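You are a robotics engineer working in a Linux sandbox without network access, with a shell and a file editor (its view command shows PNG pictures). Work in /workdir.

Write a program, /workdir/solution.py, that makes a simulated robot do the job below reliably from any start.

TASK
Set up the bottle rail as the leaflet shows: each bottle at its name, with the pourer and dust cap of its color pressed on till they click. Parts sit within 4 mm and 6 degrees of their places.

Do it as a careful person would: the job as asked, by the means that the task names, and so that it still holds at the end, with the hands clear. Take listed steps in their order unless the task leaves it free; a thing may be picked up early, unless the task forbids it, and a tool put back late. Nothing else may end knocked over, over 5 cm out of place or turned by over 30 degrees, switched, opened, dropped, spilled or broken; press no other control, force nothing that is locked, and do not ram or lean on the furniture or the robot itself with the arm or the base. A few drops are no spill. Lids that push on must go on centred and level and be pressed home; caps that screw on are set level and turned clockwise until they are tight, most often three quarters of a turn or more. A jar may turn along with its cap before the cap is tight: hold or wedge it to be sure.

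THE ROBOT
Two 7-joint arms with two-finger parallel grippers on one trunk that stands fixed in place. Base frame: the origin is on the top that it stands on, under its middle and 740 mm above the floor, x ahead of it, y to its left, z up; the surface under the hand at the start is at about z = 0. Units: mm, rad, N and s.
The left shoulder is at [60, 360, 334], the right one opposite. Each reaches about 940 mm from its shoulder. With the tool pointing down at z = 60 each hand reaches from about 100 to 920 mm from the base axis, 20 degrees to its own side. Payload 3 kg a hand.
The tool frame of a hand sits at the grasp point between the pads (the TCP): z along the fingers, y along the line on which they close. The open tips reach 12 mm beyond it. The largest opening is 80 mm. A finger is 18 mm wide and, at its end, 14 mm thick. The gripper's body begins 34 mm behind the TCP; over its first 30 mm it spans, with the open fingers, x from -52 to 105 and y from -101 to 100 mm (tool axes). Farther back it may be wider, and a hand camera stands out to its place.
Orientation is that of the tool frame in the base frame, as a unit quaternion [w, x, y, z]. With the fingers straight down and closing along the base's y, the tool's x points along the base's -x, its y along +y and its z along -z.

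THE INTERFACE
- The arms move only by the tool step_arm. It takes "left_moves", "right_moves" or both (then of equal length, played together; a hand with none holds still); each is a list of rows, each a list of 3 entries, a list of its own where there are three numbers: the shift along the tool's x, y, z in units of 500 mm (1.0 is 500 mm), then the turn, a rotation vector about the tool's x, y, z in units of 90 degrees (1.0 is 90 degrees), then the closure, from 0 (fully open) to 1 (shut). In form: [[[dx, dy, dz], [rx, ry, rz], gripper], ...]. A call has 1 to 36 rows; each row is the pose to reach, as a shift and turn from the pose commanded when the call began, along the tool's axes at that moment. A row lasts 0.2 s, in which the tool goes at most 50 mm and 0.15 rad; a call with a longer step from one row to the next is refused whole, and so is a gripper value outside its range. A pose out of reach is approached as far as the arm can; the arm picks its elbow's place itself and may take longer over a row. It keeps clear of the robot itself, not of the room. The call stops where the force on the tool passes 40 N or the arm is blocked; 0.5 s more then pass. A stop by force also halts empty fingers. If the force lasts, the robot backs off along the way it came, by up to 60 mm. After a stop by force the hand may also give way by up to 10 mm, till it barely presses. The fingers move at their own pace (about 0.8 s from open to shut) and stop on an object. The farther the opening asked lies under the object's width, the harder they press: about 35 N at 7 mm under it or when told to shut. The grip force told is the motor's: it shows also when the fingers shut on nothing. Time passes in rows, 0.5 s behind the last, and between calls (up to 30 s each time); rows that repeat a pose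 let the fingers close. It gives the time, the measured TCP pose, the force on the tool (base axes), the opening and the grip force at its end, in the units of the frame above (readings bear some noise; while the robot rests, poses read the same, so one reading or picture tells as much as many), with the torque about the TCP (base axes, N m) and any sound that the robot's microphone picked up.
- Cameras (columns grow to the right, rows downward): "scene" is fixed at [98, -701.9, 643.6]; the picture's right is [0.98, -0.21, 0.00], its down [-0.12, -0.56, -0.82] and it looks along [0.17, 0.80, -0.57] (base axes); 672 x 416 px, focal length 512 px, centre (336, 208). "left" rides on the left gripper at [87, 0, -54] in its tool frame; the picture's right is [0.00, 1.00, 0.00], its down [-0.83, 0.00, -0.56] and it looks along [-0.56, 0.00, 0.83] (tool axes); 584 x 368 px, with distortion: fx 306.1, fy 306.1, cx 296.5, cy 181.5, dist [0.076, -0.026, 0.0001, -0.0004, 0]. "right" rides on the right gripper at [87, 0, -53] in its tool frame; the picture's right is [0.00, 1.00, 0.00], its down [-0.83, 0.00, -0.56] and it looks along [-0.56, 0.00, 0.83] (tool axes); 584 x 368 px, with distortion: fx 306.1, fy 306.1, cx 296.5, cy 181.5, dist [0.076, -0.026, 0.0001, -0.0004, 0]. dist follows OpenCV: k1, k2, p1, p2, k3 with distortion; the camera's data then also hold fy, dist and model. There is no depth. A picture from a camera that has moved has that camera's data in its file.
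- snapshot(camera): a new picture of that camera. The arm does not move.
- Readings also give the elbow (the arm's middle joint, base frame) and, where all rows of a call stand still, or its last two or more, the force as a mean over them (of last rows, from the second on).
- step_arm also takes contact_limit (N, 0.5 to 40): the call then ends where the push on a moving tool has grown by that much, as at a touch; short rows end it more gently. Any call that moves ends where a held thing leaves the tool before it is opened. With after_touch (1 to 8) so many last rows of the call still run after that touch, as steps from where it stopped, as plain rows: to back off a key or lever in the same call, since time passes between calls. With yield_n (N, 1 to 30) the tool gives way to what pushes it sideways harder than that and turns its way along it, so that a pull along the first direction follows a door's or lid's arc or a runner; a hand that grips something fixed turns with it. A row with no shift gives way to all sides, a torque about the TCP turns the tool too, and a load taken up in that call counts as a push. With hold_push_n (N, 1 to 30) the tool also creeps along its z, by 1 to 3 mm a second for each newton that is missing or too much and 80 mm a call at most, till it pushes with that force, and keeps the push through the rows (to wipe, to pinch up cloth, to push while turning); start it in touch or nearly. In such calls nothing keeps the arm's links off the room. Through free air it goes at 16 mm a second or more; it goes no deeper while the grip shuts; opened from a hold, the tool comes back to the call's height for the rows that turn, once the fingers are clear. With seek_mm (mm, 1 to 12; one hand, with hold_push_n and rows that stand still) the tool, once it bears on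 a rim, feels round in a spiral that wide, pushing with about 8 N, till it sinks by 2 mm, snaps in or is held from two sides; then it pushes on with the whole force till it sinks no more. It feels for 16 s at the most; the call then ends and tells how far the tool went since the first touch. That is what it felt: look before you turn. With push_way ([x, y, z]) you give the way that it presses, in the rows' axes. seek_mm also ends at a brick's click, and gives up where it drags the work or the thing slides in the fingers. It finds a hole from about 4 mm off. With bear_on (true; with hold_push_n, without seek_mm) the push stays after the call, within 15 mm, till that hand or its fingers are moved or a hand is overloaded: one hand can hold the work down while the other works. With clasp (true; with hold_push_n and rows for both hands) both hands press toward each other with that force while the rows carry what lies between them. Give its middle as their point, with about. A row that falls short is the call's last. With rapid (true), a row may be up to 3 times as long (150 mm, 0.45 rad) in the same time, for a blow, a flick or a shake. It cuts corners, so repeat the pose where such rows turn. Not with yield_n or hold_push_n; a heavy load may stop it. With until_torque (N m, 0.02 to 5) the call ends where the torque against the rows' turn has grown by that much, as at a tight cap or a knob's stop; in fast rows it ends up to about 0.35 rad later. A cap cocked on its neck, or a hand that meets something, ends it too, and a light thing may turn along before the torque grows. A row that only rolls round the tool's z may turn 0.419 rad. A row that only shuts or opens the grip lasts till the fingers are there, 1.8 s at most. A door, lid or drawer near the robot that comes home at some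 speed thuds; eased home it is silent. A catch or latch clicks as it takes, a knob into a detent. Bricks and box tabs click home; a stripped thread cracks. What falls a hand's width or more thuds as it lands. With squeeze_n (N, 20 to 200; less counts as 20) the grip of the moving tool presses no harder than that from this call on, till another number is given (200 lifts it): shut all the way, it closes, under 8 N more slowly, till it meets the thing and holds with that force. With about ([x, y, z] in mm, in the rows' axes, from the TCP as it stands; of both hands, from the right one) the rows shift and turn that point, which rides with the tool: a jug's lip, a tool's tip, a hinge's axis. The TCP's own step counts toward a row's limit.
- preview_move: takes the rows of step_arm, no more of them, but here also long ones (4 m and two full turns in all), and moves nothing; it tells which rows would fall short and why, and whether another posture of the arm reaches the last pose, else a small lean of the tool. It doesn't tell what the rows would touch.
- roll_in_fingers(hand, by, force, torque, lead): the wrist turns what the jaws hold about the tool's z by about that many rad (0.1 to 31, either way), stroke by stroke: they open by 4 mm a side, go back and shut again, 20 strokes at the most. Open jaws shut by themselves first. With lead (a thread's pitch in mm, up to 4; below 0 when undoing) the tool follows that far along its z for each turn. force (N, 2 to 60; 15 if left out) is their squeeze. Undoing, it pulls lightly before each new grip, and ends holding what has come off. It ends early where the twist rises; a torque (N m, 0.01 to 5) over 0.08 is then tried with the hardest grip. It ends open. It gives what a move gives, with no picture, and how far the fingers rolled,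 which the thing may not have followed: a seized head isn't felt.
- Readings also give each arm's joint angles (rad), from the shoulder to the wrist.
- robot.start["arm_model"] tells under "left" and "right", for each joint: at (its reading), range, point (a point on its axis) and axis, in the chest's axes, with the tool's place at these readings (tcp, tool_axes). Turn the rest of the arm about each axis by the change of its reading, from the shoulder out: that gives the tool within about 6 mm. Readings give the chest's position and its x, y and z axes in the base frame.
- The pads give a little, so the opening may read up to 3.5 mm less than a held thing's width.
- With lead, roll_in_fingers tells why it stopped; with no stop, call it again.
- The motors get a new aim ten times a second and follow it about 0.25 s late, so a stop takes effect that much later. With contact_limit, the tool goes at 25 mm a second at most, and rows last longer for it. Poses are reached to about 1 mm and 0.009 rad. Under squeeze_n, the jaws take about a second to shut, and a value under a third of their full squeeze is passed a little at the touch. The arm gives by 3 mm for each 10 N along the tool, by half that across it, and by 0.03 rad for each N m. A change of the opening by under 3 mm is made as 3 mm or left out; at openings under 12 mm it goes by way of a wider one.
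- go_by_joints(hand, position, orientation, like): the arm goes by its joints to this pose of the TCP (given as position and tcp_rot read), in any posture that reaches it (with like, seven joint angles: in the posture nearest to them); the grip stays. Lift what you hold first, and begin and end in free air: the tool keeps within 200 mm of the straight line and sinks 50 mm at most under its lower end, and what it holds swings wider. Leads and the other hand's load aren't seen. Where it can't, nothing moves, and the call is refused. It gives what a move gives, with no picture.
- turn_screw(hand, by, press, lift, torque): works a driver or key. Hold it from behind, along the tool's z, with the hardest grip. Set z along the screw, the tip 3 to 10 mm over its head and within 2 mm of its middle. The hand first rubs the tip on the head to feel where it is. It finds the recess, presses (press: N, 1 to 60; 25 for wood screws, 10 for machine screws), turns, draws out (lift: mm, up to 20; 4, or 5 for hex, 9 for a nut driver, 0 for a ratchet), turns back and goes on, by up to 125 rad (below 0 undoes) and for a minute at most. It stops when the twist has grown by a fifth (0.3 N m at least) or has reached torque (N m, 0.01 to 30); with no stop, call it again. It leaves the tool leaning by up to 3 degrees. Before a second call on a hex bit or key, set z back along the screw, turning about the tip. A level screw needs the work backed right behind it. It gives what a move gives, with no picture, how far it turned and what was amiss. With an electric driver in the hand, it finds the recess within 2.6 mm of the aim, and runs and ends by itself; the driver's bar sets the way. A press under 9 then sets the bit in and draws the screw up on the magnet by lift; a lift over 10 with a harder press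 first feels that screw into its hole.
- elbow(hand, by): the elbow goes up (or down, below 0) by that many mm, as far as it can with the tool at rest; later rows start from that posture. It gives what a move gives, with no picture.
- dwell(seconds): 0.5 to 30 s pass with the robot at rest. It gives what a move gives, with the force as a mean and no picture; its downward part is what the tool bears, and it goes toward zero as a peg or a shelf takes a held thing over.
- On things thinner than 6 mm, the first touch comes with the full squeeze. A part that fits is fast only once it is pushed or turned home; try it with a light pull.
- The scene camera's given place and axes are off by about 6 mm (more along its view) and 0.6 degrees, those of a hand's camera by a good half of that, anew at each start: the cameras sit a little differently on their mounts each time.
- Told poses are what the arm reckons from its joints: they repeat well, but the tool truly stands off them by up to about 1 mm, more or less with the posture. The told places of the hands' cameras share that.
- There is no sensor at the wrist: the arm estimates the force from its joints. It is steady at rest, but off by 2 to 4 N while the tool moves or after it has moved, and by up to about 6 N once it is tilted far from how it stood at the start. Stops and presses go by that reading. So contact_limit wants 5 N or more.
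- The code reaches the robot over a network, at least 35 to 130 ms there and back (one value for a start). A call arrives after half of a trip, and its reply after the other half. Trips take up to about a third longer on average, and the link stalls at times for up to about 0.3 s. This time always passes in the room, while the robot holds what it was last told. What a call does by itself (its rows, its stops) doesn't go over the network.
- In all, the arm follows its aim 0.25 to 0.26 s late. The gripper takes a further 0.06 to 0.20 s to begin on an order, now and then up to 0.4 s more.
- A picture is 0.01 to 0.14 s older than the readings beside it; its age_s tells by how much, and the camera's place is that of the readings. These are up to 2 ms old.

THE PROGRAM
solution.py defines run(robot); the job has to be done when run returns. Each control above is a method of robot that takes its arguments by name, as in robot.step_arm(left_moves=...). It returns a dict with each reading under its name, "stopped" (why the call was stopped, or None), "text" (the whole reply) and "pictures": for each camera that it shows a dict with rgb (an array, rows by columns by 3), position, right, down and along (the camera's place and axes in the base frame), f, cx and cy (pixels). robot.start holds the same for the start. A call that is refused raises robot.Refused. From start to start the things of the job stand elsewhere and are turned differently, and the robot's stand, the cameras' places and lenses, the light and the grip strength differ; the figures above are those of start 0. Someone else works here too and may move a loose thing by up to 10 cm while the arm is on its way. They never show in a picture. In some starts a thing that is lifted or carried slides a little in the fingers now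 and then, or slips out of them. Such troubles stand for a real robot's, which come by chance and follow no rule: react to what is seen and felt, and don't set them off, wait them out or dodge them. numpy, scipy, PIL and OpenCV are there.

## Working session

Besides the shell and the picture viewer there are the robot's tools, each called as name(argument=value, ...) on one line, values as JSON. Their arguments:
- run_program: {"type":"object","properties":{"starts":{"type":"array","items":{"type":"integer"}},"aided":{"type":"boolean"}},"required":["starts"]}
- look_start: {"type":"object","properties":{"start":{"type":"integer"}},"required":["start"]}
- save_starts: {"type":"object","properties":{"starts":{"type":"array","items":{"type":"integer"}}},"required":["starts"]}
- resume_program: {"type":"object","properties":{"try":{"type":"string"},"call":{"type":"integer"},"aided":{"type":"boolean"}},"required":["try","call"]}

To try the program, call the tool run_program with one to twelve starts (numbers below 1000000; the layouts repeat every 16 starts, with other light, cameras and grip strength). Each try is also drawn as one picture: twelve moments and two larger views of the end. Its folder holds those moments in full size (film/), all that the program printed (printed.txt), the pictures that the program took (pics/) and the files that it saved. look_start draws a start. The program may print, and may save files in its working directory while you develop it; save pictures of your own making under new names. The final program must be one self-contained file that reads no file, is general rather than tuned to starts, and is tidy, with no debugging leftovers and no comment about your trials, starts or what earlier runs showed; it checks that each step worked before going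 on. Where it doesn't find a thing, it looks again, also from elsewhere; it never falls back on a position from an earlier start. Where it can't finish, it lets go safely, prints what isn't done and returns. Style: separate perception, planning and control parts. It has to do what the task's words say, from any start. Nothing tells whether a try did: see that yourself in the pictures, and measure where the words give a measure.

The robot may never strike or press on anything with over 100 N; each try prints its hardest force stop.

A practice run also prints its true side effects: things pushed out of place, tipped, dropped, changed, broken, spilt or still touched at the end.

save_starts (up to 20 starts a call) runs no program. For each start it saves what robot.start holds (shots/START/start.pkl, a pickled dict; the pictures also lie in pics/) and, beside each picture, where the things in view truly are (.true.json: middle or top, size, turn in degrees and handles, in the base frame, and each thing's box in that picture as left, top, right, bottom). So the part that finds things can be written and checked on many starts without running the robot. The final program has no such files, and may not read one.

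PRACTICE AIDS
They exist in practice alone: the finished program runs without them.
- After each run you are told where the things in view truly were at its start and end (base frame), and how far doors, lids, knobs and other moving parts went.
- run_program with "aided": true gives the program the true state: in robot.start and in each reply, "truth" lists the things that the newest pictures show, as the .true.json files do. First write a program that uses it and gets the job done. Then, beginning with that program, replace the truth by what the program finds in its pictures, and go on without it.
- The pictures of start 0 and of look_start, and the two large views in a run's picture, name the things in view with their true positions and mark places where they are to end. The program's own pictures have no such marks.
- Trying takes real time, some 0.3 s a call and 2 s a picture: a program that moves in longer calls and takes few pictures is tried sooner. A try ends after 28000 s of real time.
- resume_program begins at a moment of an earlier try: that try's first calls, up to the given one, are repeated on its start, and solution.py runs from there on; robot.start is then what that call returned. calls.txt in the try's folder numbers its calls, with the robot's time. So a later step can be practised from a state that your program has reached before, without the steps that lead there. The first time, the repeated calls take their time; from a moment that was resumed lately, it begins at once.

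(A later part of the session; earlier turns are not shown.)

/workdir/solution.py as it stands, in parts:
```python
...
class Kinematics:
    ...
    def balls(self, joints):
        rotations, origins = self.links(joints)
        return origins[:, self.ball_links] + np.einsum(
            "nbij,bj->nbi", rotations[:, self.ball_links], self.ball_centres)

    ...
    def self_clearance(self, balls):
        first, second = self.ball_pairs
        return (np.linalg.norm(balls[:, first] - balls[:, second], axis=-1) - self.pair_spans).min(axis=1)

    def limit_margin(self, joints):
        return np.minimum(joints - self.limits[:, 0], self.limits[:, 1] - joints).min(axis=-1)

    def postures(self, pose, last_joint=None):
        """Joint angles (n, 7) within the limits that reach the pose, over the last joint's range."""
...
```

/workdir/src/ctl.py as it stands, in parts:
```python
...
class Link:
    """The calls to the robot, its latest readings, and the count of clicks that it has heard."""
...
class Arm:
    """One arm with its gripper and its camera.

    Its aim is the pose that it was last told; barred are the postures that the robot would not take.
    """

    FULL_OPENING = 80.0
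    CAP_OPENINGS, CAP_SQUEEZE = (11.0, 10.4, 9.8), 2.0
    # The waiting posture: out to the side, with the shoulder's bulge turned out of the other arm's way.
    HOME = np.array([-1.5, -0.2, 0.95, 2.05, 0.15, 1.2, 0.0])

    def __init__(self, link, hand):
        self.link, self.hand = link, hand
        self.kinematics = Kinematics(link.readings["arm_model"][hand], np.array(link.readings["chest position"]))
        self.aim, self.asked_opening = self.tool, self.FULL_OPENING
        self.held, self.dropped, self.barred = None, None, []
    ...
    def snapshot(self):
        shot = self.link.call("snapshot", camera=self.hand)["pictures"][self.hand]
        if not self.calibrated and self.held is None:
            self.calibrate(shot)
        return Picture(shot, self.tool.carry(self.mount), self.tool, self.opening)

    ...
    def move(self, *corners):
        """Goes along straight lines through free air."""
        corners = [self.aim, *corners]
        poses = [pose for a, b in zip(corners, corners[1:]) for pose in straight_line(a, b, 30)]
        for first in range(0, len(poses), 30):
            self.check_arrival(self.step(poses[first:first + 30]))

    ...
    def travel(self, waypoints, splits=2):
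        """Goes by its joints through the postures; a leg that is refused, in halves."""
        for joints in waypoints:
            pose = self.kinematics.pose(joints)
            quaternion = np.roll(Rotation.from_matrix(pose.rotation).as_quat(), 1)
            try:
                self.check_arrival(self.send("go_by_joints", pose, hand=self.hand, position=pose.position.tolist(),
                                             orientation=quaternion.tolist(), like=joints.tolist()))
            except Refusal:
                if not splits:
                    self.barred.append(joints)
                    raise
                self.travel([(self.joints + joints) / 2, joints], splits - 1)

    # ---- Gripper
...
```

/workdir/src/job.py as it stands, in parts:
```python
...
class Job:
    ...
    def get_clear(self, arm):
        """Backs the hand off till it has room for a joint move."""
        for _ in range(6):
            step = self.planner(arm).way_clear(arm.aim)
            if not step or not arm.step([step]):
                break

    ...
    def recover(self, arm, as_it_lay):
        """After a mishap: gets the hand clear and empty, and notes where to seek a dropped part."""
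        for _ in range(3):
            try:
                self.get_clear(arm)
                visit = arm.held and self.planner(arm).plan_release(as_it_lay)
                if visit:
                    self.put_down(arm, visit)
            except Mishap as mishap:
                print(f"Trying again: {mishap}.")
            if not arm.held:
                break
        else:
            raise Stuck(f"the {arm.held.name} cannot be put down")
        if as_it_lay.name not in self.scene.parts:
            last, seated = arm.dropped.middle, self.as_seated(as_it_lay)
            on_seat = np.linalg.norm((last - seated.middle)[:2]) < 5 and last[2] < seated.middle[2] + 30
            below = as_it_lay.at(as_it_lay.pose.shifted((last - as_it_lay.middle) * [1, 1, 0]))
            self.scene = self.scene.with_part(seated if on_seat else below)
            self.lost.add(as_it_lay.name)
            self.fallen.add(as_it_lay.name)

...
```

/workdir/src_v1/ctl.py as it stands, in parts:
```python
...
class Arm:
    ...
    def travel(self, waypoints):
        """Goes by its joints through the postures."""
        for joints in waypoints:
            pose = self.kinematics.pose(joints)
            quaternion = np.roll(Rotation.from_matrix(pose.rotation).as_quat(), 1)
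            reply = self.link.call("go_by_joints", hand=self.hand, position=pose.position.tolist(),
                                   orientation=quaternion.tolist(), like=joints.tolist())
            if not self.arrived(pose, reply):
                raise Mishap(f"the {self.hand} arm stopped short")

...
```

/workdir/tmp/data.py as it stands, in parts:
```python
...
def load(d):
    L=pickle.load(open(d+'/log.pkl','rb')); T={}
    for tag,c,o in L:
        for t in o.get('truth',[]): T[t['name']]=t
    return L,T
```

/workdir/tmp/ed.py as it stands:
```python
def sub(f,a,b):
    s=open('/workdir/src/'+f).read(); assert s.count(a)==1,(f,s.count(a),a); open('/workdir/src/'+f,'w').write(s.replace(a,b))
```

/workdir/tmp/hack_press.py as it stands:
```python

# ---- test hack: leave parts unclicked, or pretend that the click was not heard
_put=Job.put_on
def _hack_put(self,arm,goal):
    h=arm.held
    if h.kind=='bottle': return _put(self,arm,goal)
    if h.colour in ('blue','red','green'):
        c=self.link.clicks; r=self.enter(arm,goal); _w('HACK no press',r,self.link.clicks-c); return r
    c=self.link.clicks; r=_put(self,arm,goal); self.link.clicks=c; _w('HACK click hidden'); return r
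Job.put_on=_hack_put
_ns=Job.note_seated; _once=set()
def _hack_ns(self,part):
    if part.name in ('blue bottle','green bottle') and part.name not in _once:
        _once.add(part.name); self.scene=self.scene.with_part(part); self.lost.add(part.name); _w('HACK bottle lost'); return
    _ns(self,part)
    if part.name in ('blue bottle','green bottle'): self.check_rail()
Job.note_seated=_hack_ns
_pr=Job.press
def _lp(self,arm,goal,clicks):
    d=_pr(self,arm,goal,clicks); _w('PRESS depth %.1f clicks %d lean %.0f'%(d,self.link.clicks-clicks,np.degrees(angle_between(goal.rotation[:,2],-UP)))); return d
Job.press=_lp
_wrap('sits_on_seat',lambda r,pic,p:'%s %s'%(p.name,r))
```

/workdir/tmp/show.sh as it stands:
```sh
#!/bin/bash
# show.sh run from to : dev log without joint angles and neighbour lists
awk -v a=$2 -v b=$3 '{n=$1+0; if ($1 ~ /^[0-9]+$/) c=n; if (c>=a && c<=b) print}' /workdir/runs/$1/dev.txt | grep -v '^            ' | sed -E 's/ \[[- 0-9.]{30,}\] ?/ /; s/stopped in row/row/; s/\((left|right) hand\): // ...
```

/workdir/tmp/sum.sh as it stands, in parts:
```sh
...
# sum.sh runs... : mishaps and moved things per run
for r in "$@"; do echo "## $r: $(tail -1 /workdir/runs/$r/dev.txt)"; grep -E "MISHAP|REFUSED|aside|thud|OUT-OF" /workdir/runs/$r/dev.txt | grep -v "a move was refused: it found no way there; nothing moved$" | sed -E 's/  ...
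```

```bash
cd /workdir && tmp/show.sh 028_start72 270 300 150; echo ....; awk '$1>=356 && $1<=380' runs/028_start72/dev.txt | grep -v "^     " | sed -E 's/([0-9]\.[0-9]{2})[0-9]+/\1/g; s/a move was refused: it found no way there; nothing moved//' | grep -v "MISHAP $" | cut -c1-220; grep "==== choose" runs/028_start72/dev.txt | tail -3
```

```text
270  479   st r 9 18.0 [283.9, -19.5, 171.3] F [2.7, 0.9, 3.0] w 28.5 21.2  STOP row 6 limit
271  480   st r 1  [284.0, -19.5, 171.3] F [2.3, 1.2, 2.1] w 28.5 20.7 
272  481   st r 1  [283.6, -19.9, 171.4] F [2.5, 1.6, 1.0] w 50.3 0.0 
273  482   st r 2  [283.1, -20.0, 200.7] F [2.9, 1.1, -0.1] w 50.3 0.1 
275  483   (truth moved) red pourer [275.0, -21.0, 206.0] -> [275.0, -21.0, 177.0] 0
275  483 measure_seated red pourer 0.58 shift [-0.5  0.5  1.5] err(depth,lat,z) [-0.2 -1.   1.1] tilt 0/0
276  485   st r 4  [283.4, -21.0, 315.0] F [2.8, 1.0, 0.4] w 50.3 0.1 
276  485 
==== choose right blue pourer [ 470. -235.   15.]  az 0 lean 0 h 51 open 13 cost 9.1 cpu 16
277  504   gj r [ 460. -214.  210.] dq 1.28 dt 18.8 off 0.01 
278  505   st r 1  [459.8, -214.6, 210.9] F [-0.4, 1.3, -1.4] w 13.7 0.0 
279  506   st r 4  [459.7, -214.6, 110.6] F [-0.5, 1.8, 0.5] w 13.7 0.0 
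281  507 find_parts 
282  509   st r 2  [459.5, -214.8, 53.1] F [-0.6, 0.4, 0.9] w 13.7 0.2 
285  511   st r 1  [459.9, -214.6, 45.2] F [-0.4, 0.8, 1.5] w 13.7 0.1 
286  513   st r 7 8.0 [460.4, -215.1, 15.9] F [0.0, 1.0, 0.7] w 13.3 0.0 
286  513 take_hold 0.83 err(depth,lat,z) [-0.8 -0.2  0.1] tilt 93/92
287  514   st r 1  [460.3, -215.1, 15.8] F [-0.7, 0.9, 0.3] w 6.6 21.2 
288  516   st r 8  [460.0, -215.3, 210.7] F [0.3, 1.7, -0.9] w 6.6 21.8 
288  516 MISHAP the blue pourer cannot be put on as it is held
289  519   gj r [ 590. -390.  312.] dq 0.46 dt 3.1 off 0.09 
290  522   st r 10  [589.6, -389.9, 46.0] F [0.2, 0.2, -0.7] w 6.6 21.5 
291  524   st r 6 8.0 [590.1, -389.9, 16.2] F [-0.4, 0.1, 0.2] w 6.6 20.6 
292  525   st r 1  [590.1, -389.9, 16.2] F [-0.3, -0.2, 0.5] w 28.9 0.0 
293  527   st r 10  [589.5, -390.0, 311.3] F [0.2, 1.1, 0.5] w 28.9 0.1 
294  531   gj r [ 522. -610.  390.] dq 2.13 dt 3.8 off 0.08 
295  535   gj l [366.  38. 315.] dq 1.99 dt 4.0 off 0.01 
296  537   gj l [167.  -4. 277.] dq 0.60 dt 1.8 off 0.04 
297  538   st l 1  [166.4, -3.3, 277.3] F [0.5, 0.0, 1.2] w 80.0 0.0 
299  539   (truth moved) blue pourer [467.0, -229.0, 14.0] -> [597.0, -404.0, 14.0] 92
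299  539 measure_rail 0.65 n55 shift [-2.7  0.1  0. ] true [276.0, 17.0, 25.0] got [273.3  16.9   0. ]
299  539 
==== choose right blue pourer [ 601. -410.   15.]  az 0 lean -30 h 30 open 49 cost 1.4 cpu 1
300  544   gj l [548. 277. 361.] dq 1.57 dt 4.8 off 0.04 
....
356  635   gj r [ 506. -211.  346.] dq 0.70 dt 4.6 off 0.01 [ 0.04 -0.26  0.04  2.42  0.91  1.11  0.56] 
357  638   gj r [ 342. -311.  107.] dq 1.63 dt 3.0 off 0.14 [ 0.57  0.   -0.17  2.77  2.55 -0.14  0.86] 
358  639   st r 1  [342.7, -310.9, 106.9] F [-1.0, 0.4, -0.9] w 35.5 0.1 [ 0.57  0.   -0.17  2.77  2.55 -0.14  0.86] 
359  640   st r 1  [342.9, -310.9, 106.6] F [-1.0, 0.4, -0.9] w 35.5 0.0 [ 0.64 -0.02 -0.14  2.85  2.18 -0.12  1.32] 
361  642 find_parts 
362  643   st r 2  [357.5, -311.2, 52.1] F [-1.1, 0.5, -0.4] w 35.5 0.0 [ 0.75  0.24 -0.38  2.7   2.61  0.04  0.82] 
365  645   st r 1  [359.2, -311.1, 44.8] F [-1.3, 0.8, 1.0] w 35.5 0.0 [ 0.75  0.27 -0.38  2.69  2.61  0.06  0.82] 
366  647   st r 6 8.0 [367.7, -309.9, 15.5] F [-0.9, 0.0, 0.6] w 35.5 0.2 [ 0.75  0.39 -0.37  2.64  2.63  0.13  0.82] 
366  647 take_hold 0.79 err(depth,lat,z) [-0.6  0.6 -0.2] tilt 93/93 yaw -173/105
367  648   st r 1  [367.7, -309.9, 15.6] F [-1.4, 0.1, 0.4] w 11.7 2.2 [ 0.75  0.39 -0.37  2.64  2.62  0.13  0.82] 
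368  650   st r 5  [342.7, -312.7, 106.7] F [-0.5, 0.3, -1.2] w 11.7 2.1 [ 0.76 -0.02 -0.27  2.85  2.19 -0.12  1.3 ] 
368  650 HACK leave on rail None
368  650   REFUSED go_by_joints right  [367.68, 132.36, 287.91] [0.71, 0.25, -0.01, 2.07, 1.28, 1.35, -1.59] [ 0.75 -0.02 -0.27  2.84  2.19 -0.12   1.29]
368  650   REFUSED go_by_joints right  [463.81, -32.11, 177.46] [0.73, 0.11, -0.14, 2.46, 1.73, 0.61, -0.15] [ 0.75 -0.02 -0.27  2.84  2.19 -0.12   1.29]
368  650   REFUSED go_by_joints right  [436.63, -173.47, 128.45] [0.74, 0.04, -0.20, 2.65, 1.96, 0.24, 0.57] [ 0.75 -0.02 -0.27  2.84  2.19 -0.12   1.29]
370  655 measure_held blue cap 0.94 shift [-2.   0.   3.6] turn 2.1 err(depth,lat,z) [ 1.1  0.3 -1.2] tilt 91/91 yaw -173/101
370  655   REFUSED go_by_joints right  [370.31, 131.39, 288.97] [0.72, 0.24, -0.01, 2.07, 1.26, 1.34, -1.60] [ 0.75 -0.02 -0.26  2.84  2.19 -0.12   1.29]
370  655   REFUSED go_by_joints right  [465.17, -32.80, 179.01] [0.73, 0.11, -0.14, 2.46, 1.73, 0.61, -0.15] [ 0.75 -0.02 -0.26  2.84  2.19 -0.12   1.29]
370  655   REFUSED go_by_joints right  [437.28, -173.82, 129.28] [0.74, 0.04, -0.20, 2.65, 1.96, 0.24, 0.56] [ 0.75 -0.02 -0.26  2.84  2.19 -0.12   1.29]
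372  658 measure_held blue cap 0.93 shift [ 0.  0. -0.] turn 0.1 err(depth,lat,z) [ 1.1  0.3 -1.2] tilt 92/91 yaw -173/101
372  658   REFUSED go_by_joints right  [370.17, 131.51, 288.85] [0.71, 0.24, -0.01, 2.07, 1.26, 1.34, -1.60] [ 0.75 -0.02 -0.26  2.84  2.19 -0.12   1.29]
372  658   REFUSED go_by_joints right  [465.13, -32.66, 178.92] [0.73, 0.11, -0.14, 2.45, 1.73, 0.61, -0.15] [ 0.75 -0.02 -0.26  2.84  2.19 -0.12   1.29]
372  658   REFUSED go_by_joints right  [437.29, -173.76, 129.24] [0.74, 0.04, -0.20, 2.65, 1.96, 0.24, 0.56] [ 0.75 -0.02 -0.26  2.84  2.19 -0.12   1.29]
374  660 measure_held blue cap 0.93 shift [ 0.  0. -0.] turn 0.0 err(depth,lat,z) [ 1.1  0.3 -1.2] tilt 92/91 yaw -173/101
374  660   REFUSED go_by_joints right  [370.07, 131.60, 288.78] [0.71, 0.24, -0.01, 2.07, 1.26, 1.34, -1.60] [ 0.75 -0.02 -0.26  2.84  2.19 -0.12   1.29]
374  660   REFUSED go_by_joints right  [465.09, -32.57, 178.88] [0.73, 0.11, -0.14, 2.45, 1.73, 0.61, -0.15] [ 0.75 -0.02 -0.26  2.84  2.19 -0.12   1.29]
374  660   REFUSED go_by_joints right  [437.30, -173.72, 129.23] [0.74, 0.04, -0.20, 2.65, 1.96, 0.24, 0.56] [ 0.75 -0.02 -0.26  2.84  2.19 -0.12   1.29]
376  664 measure_held blue cap 0.94 shift [ 0. -0. -0.] turn 0.0 err(depth,lat,z) [ 1.1  0.3 -1.1] tilt 92/91 yaw -173/101
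376  664 MISHAP the blue cap cannot be put on as it is held
376  664 real 1097 cpu 184
==== choose right blue pourer [ 601. -410.   15.]  az 0 lean -30 h 30 open 49 cost 1.4 cpu 1
==== choose left blue cap [ 320. -339.    8.]  az 0 lean 0 h 19 open 35 cost 3.6 cpu 3
==== choose right blue cap [ 371. -308.    8.]  az 0 lean -15 h 19 open 36 cost 2.8 cpu 3
```

```bash
cd /workdir && tmp/show.sh 028_start76 335 352 140; echo ...; tmp/show.sh 028_start76 500 565 140 | grep -v " gj "; grep -A3 "find_parts" runs/028_start76/dev.txt | grep "yellow cap" | tail -12
```

```text
335  602   st r 10  [191.2, -66.3, 241.3] F [-4.0, -0.1, 1.2] w 11.8 2.5 
335  602 HACK leave on rail [333. 102.  66.]
335  602 MISHAP a move was refused: it found no way there; nothing moved
335  602   REFUSED go_by_joints right a move was refused: it found no way there; nothing moved [333.3034769982411, 101.57062871635631, 311.4
336  608   gj r [301.  20. 236.] dq 1.39 dt 5.9 off 0.04 
337  611   gj r [333. 102. 311.] dq 1.40 dt 2.7 off 0.02 
338  614   st r 9  [333.3, 102.2, 95.8] F [-3.2, -1.5, 0.5] w 11.8 3.2 
339  616   st r 7 8.0 [333.1, 102.0, 66.0] F [-0.2, -2.3, -0.7] w 11.8 3.1 
340  617   st r 1  [331.9, 101.5, 65.9] F [-2.5, -4.4, 1.6] w 21.3 0.1 
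341  619   st r 9  [332.4, 102.4, 311.2] F [-1.3, -1.2, -0.2] w 21.7 0.0 
342  622   gj r [ 582. -278.  401.] dq 0.98 dt 2.5 off 0.01 
343  625   gj r [ 522. -610.  390.] dq 1.77 dt 3.1 off 0.08 
344  628   gj l [407. 126. 346.] dq 1.43 dt 3.1 off 0.03 
345  629   st l 1  [407.1, 125.9, 346.4] F [-0.9, 1.9, -1.3] w 79.8 0.2 
347  630   (truth moved) yellow dust cap [154.0, -116.0, 8.0] -> [335.0, 106.0, 58.0] 93
347  630 find_parts 
347  630 
==== choose left red cap [268. -98.   8.]  az 0 lean -15 h 19 open 36 cost 1.5 cpu 4
348  639   gj l [ 240. -100.  257.] dq 2.31 dt 8.3 off 0.03 
349  640   st l 1  [240.0, -100.3, 257.2] F [1.2, 0.5, 0.0] w 35.3 0.1 
350  641   st l 5  [240.0, -99.9, 107.1] F [-1.3, 0.5, -0.1] w 35.3 0.1 
352  642 find_parts 
...
500  889   st l 1  [444.7, 57.1, 203.0] F [2.3, -2.6, -3.7] w 37.6 0.0 
501  890   st l 2  [444.5, 57.5, 232.7] F [2.3, -0.7, -1.9] w 37.6 0.0 
503  891   (truth moved) blue dust cap [441.0, 65.0, 219.0] -> [441.0, 64.0, 199.0] 0
503  891 measure_seated blue cap 0.60 shift [-0.8  1.6  0.5] err(depth,lat,z) [ 2.4 -0.4  1.5] tilt 0/0
504  892   st l 3  [443.9, 58.3, 298.2] F [2.2, -0.2, -2.6] w 37.6 0.0 
504  892 
==== choose left yellow cap [337. 107.  58.]  az 0 lean -38 h 19 open 22 cost 5.7 cpu 8
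506  906   st l 1  [299.5, 57.1, 241.5] F [1.4, -0.1, -2.3] w 21.7 0.1 
507  907   st l 4  [299.1, 57.6, 141.2] F [-0.4, -2.6, -1.4] w 21.7 0.0 
509  908 find_parts 
510  909   st l 2  [318.3, 84.1, 96.4] F [0.7, -2.2, -0.8] w 21.7 0.2 
513  912   st l 1  [318.1, 83.9, 96.7] F [1.0, -2.1, -0.9] w 37.6 0.0 
514  913   st l 1  [321.6, 88.3, 90.4] F [1.2, -0.7, -1.8] w 37.6 0.0 
515  915   st l 7 8.0 [329.7, 99.1, 71.2] F [-1.4, -1.1, -1.5] w 37.6 0.0  STOP row 7 limit
515  915 MISHAP the fingers met something before the yellow cap
516  916   st l 3  [298.4, 56.5, 141.5] F [1.7, -0.8, -0.3] w 37.6 0.1 
521  928 measure_rail 0.88 n42 shift [-1.1  1.3  0. ] true [352.0, 130.0, 25.0] got [351.5 129.5   0. ]
521  928 
==== choose right yellow cap [334. 105.  58.]  az 0 lean -38 h 19 open 38 cost 5.6 cpu 7
523  942   st r 1  [297.9, 55.1, 240.9] F [-0.9, -1.5, 1.8] w 37.6 0.0 
524  944   st r 4  [297.7, 55.7, 141.0] F [-1.4, -2.4, 1.5] w 37.6 0.0 
526  945 find_parts 
527  946   st r 2  [319.0, 84.1, 96.7] F [-2.4, -2.3, 1.0] w 37.6 0.1 
530  948   st r 1  [321.9, 88.1, 89.8] F [-0.8, -2.1, -0.1] w 37.6 0.0 
531  950   st r 6 8.0 [329.8, 99.3, 71.8] F [-2.4, -2.4, 1.1] w 37.6 0.0  STOP row 6 limit
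531  950 MISHAP the fingers met something before the yellow cap
532  951   st r 3  [298.1, 57.1, 142.1] F [-1.5, -2.6, 1.6] w 37.6 0.1 
536  958   st r 1  [246.0, 49.8, 261.2] F [-1.2, -0.5, 0.8] w 80.2 0.0 
538  959 measure_rail 0.80 n47 shift [-3.1 -0.   0. ] true [352.0, 130.0, 25.0] got [349.5 128.2   0. ]
538  959 
==== choose right yellow cap [335. 106.  58.]  az 0 lean -38 h 19 open 22 cost 6.9 cpu 9
540  972   st r 1  [298.7, 55.9, 241.0] F [-1.7, -2.9, 0.1] w 21.7 0.0 
541  973   st r 4  [298.1, 56.2, 142.1] F [-0.9, -1.4, 2.2] w 21.7 0.1 
543  974 find_parts 
544  976   st r 2  [319.3, 84.6, 96.3] F [-2.1, -2.5, 0.8] w 21.7 0.0 
547  978   st r 1  [321.8, 87.9, 90.2] F [0.6, -1.5, 1.6] w 21.7 0.0 
548  980   st r 7 8.0 [331.4, 101.7, 66.9] F [-1.3, -4.4, 0.9] w 21.7 0.2  STOP row 7 limit
548  980 take_hold 0.82 err(depth,lat,z) [ 0.2 -0.2  0.2] tilt 93/93 yaw -126/151
549  981   st r 1  [332.7, 101.8, 68.0] F [-0.2, -1.5, -0.9] w 11.4 2.0 
550  982   st r 1  [332.7, 101.7, 68.0] F [-0.3, -1.5, -1.1] w 9.5 7.3  STOP row 1 the held thing left the tool; the commanded pose is now t
551  984   st r 8  [297.8, 55.9, 240.8] F [-1.4, -1.6, 0.0] w 10.3 0.0 
552  984 MISHAP the yellow cap slipped out of the fingers
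554  989   st r 1  [266.2, 54.0, 271.2] F [-1.6, -2.4, 0.8] w 80.2 0.1 
556  990 measure_rail 0.79 n48 shift [-2.2  1.5  0. ] true [352.0, 130.0, 25.0] got [350.5 129.7   0. ]
560 1000   st l 1  [372.9, 81.8, 345.6] F [1.3, 0.4, -1.1] w 79.8 0.1 
562 1001 find_parts 
563 1014 MISHAP no arm can get at the remaining caps
            yellow cap 0.93 err(depth,lat,z) [-0.5 -0.2  0.1] tilt 94/94 yaw 53/53
            yellow cap 0.93 err(depth,lat,z) [-1.4 -0.9 -0. ] tilt 94/93 yaw -127/151
            yellow cap 0.87 err(depth,lat,z) [-1.1  0.3  0. ] tilt 94/93 yaw -126/151
            yellow cap 0.83 err(depth,lat,z) [-0.2 -0.   0.1] tilt 93/93 yaw -127/151
            yellow cap 0.87 err(depth,lat,z) [-0.2  0.1  0.2] tilt 93/93 yaw -126/151
            yellow cap 0.57 err(depth,lat,z) [ 8.8 -6.3  7.8] tilt 0/93
            yellow cap 0.92 err(depth,lat,z) [-1.1 -0.7 -0. ] tilt 94/93 yaw -126/152
```

```bash
cd /workdir/tmp && cat > e45.py <<'EOF'
from ed import sub
sub('ctl.py','(11.0, 10.4, 9.8), 2.0','(11.0, 10.0), 1.5')
sub('ctl.py','''        """Goes by its joints through the postures; a leg that is refused, in halves."""
''','''        """Goes by its joints through the postures.

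        A leg that is refused is gone in halves. The robot may refuse any joint move out of a tightly
        folded posture; then the tool traces the first piece of its way in straight steps.
        """
''')
sub('ctl.py','''                if not splits:
                    self.barred.append(joints)
                    raise
                self.travel([(self.joints + joints) / 2, joints], splits - 1)
''','''                if splits:
                    self.travel([(self.joints + joints) / 2, joints], splits - 1)
                elif joints is waypoints[0]:
                    self.move(*map(self.kinematics.pose, np.linspace(self.joints, joints, 5)[1:]))
                else:
                    self.barred.append(joints)
                    raise
''')
EOF
python3 e45.py; python3 - <<'EOF'
from t_plan import *
k=K['right']
for q in ([0.75,-0.02,-0.27,2.84,2.19,-0.12,1.29],[0.57,0,-0.17,2.77,2.55,-0.14,0.86],[0.74,0.04,-0.20,2.65,1.96,0.24,0.57]):
    q=np.array(q); print(k.self_clearance(k.balls(q)),k.limit_margin(q))
print(k.limits)
EOF
cd .. && ./build.sh && cat >> solution.py <<'EOF'


def run(robot):
    link = Link(robot)
    link.readings.setdefault("arm_model", MODEL)
    link.readings["pictures"] = robot.snapshot(camera="right")["pictures"]
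    arm = Arm(link, "right"); arm.asked_opening = 11.0
    call = link.call
    def logged(control, **kw):
        try: r = call(control, **kw)
        except Refusal: print(control, "REFUSED", np.round(kw.get("like"), 2)); raise
        print(control, r["right_position"], r["right_joint angles"], r["stopped"], "out of reach" in r["text"], r["right_gripper_width"], r["right_grasp_force"]); return r
    link.call = logged
    print(arm.joints)
    arm.travel([np.array([0.71, 0.25, -0.01, 2.07, 1.28, 1.35, -1.59])])
EOF
python3 - <<'EOF'
import pickle
S=pickle.load(open('/workdir/tmp/scenes.pkl','rb'))
import numpy as np, json
open('/workdir/solution.py','a').write('\nMODEL='+json.dumps(S['model'],default=lambda a:np.asarray(a).tolist())+'\n')
EOF
```

```text
[72.35913016] 0.1968700000000001
[81.28930811] 0.26686999999999994
[159.59688306] 0.38687000000000005
[[-2.86234  2.86234]
 [-1.72788  1.72788]
 [-2.86234  2.86234]
 [ 0.10472  3.03687]
 [-2.86234  2.86234]
 [-0.57596  3.12414]
 [-3.64774  2.07694]]
```

resume_program(try="028_start72", call=368)

```text
start 72: the program crashed; ended at 650 s after 0 calls; force stops 0; side effects: sr cap blue is still touched; picture: runs/029_start72/film.png
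truly, at the start (base frame, mm): bottle rail middle [276.0, 17.0, 25.0], turned -90.0 degrees; small light rum bottle middle [361.0, 373.0, 78.0], turned 17.0 degrees; small gold rum bottle middle [468.0, 155.0, 78.0], turned 23.0 degrees; small dark rum bottle middle [173.0, 220.0, 78.0], turned 162.0 degrees; small lime juice bottle middle [577.0, 352.0, 78.0], turned -85.0 degrees; blue pourer middle [473.0, -228.0, 14.0], turned 30.0 degrees; blue dust cap middle [318.0, -338.0, 8.0], turned 174.0 degrees; yellow pourer middle [385.0, -156.0, 42.0], turned -70.0 degrees; red pourer middle [487.0, -284.0, 14.0], turned -9.0 degrees; red dust cap middle [395.0, -82.0, 8.0], turned -146.0 degrees; green pourer middle [402.0, -203.0, 42.0], turned -70.0 degrees; green dust cap middle [210.0, -314.0, 8.0], turned -165.0 degrees; leaflet middle [647.0, 45.0, 133.0], turned -94.0 degrees; drying block middle [410.0, -226.0, 14.0], turned -70.0 degrees
truly, at the end (base frame, mm): bottle rail middle [276.0, 17.0, 25.0], turned -90.0 degrees; small dark rum bottle middle [275.0, -21.0, 86.0], turned -66.0 degrees; small lime juice bottle middle [277.0, -92.0, 86.0], turned -122.0 degrees; blue dust cap middle [345.0, -312.0, 97.0], turned 101.0 degrees; red pourer middle [275.0, -21.0, 177.0], turned 9.0 degrees; green pourer middle [277.0, -92.0, 177.0], turned -93.0 degrees; green dust cap middle [210.0, -314.0, 8.0], turned -165.0 degrees; drying block middle [410.0, -226.0, 14.0], turned -70.0 degrees
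le>
          ~~~~~~~~~~~~~~^^^^^^^^^^^^^^^
  File "<frozen runpy>", line 294, in run_path
  File "<frozen runpy>", line 98, in _run_module_code
  File "<frozen runpy>", line 88, in _run_code
  File "solution.py", line 2280, in <module>
    MODEL={"left": {"at": [0.10018, -0.19042, 0.0569, 2.32373, 0.0103, 1.00985, 0.14853], "range": [[-2.86234, 2.86234], [-1.72788, 1.72788], [-2.86234, 2.86234], [0.10472, 3.03687], [-2.86234, 2.86234], [-0.57596, 3.12414], [-3.64774, 2.07694]], "point": [[60.0, 360.0, 0.0], [60.0, 360.0, 0.0], [0.5, 366.0, 310.3], [80.5, 353.2, 325.9], [445.0, 297.3, 190.8], [445.0, 297.3, 190.8], [531.9, 284.4, 83.7]], "axis": [[0.0, 0.0, -1.0], [0.1, 0.995, 0.0], [0.1883, -0.0189, -0.9819], [0.1555, 0.9878, 0.0108], [-0.8364, 0.1258, 0.5335], [0.1501, 0.9887, 0.0021], [0.0015, -0.0023, 1.0]], "slides": [false, false, false, false, false, false, false], "tcp": [531.7, 284.6, -16.3], "tool_axes": [[-1.0, 0.0021, 0.0015], [0.0021, 1.0, 0.0023], [-0.0015, 0.0023, -1.0]]}, "right": {"at": [0.22166, 0.14783, 0.10629, 2.03994, -0.0192, 0.95504, 0.33894], "range": [[-2.86234, 2.86234], [-1.72788, 1.72788], [-2.86234, 2.86234], [0.10472, 3.03687], [-2.86234, 2.86234], [-0.57596, 3.12414], [-3.64774, 2.07694]], "point": [[60.0, -360.0, 0.0], [60.0, -360.0, 0.0], [105.4, -349.8, 312.6], [182.6, -323.4, 300.5], [523.8, -205.2, 145.9], [523.8, -205.2, 145.9], [606.8, -176.1, 38.9]], "axis": [[0.0, 0.0, 1.0], [-0.2198, 0.9755, 0.0], [0.1437, 0.0324, 0.9891], [-0.3209, 0.947, 0.0156], [0.77, 0.2705, -0.5778], [-0.3315, 0.9435, -0.0001], [-0.0002, -0.0002, -1.0]], "slides": [false, false, false, false, false, false, false], "tcp": [606.8, -176.1, -61.1], "tool_axes": [[-1.0, 0.0011, 0.0002], [0.0011, 1.0, -0.0002], [-0.0002, -0.0002, -1.0]]}}
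                                                                                                                                                                                                                                                                                                                                                                                                                                                                                                                                                                                                                      ^^^^^
NameError: name 'false' is not defined. Did you mean: 'False'?
```

```bash
cd /workdir && sed -i 's/^MODEL=/false=False\nMODEL=/' solution.py && tail -c 300 solution.py | head -c 100; python3 -c "compile(open('/workdir/solution.py').read(),'s','exec')"
```

```text
4, 0.9891], [-0.3209, 0.947, 0.0156], [0.77, 0.2705, -0.5778], [-0.3315, 0.9435, -0.0001], [-0.0002,
```

resume_program(try="028_start72", call=368)

```text
start 72: the program ran to its end; ended at 658 s after 7 calls; force stops 0; side effects: sr cap blue is still touched; picture: runs/030_start72/film.png
truly, at the start (base frame, mm): bottle rail middle [276.0, 17.0, 25.0], turned -90.0 degrees; small light rum bottle middle [361.0, 373.0, 78.0], turned 17.0 degrees; small gold rum bottle middle [468.0, 155.0, 78.0], turned 23.0 degrees; small dark rum bottle middle [173.0, 220.0, 78.0], turned 162.0 degrees; small lime juice bottle middle [577.0, 352.0, 78.0], turned -85.0 degrees; blue pourer middle [473.0, -228.0, 14.0], turned 30.0 degrees; blue dust cap middle [318.0, -338.0, 8.0], turned 174.0 degrees; yellow pourer middle [385.0, -156.0, 42.0], turned -70.0 degrees; red pourer middle [487.0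, -284.0, 14.0], turned -9.0 degrees; red dust cap middle [395.0, -82.0, 8.0], turned -146.0 degrees; green pourer middle [402.0, -203.0, 42.0], turned -70.0 degrees; green dust cap middle [210.0, -314.0, 8.0], turned -165.0 degrees; leaflet middle [647.0, 45.0, 133.0], turned -94.0 degrees; drying block middle [410.0, -226.0, 14.0], turned -70.0 degrees
truly, at the end (base frame, mm): bottle rail middle [276.0, 17.0, 25.0], turned -90.0 degrees; small dark rum bottle middle [275.0, -21.0, 86.0], turned -66.0 degrees; small lime juice bottle middle [277.0, -92.0, 86.0], turned -122.0 degrees; blue dust cap middle [365.0, 136.0, 286.0], turned -38.0 degrees; red dust cap middle [395.0, -82.0, 8.0], turned -146.0 degrees; green pourer middle [277.0, -92.0, 177.0], turned -93.0 degrees; green dust cap middle [210.0, -314.0, 8.0], turned -165.0 degrees; leaflet middle [647.0, 45.0, 133.0], turned -94.0 degrees
[ 0.754 -0.024 -0.271  2.847  2.192 -0.12   1.297]
go_by_joints REFUSED [ 0.71  0.25 -0.01  2.07  1.28  1.35 -1.59]
go_by_joints REFUSED [ 0.73  0.11 -0.14  2.46  1.74  0.62 -0.15]
go_by_joints REFUSED [ 0.74  0.04 -0.21  2.65  1.96  0.25  0.58]
step_arm [438.0, -174.4, 129.2] [0.754, 0.044, -0.218, 2.653, 1.962, 0.248, 0.578] None False 11.7 2.2
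go_by_joints [466.2, -32.8, 178.9] [0.761, 0.113, -0.169, 2.459, 1.735, 0.616, -0.148] None False 11.7 2.3
go_by_joints [372.5, 131.5, 290.7] [0.723, 0.246, -0.024, 2.073, 1.283, 1.347, -1.592] None False 11.7 2.6
```

```bash
cd /workdir/tmp && cat > e46.py <<'EOF'
from ed import sub
sub('job.py','''            except Mishap as mishap:
                print(f"Trying again: {mishap}.")

    def rest(self):''','''            except Mishap as mishap:
                print(f"Trying again: {mishap}.")
                for arm in self.arms.values():
                    with suppress(Mishap):
                        self.get_clear(arm)

    def rest(self):''')
EOF
python3 e46.py; cd ..
rm -rf src_v5; cp -r src src_v5; ./build.sh dev
```

```text
(no output)
```

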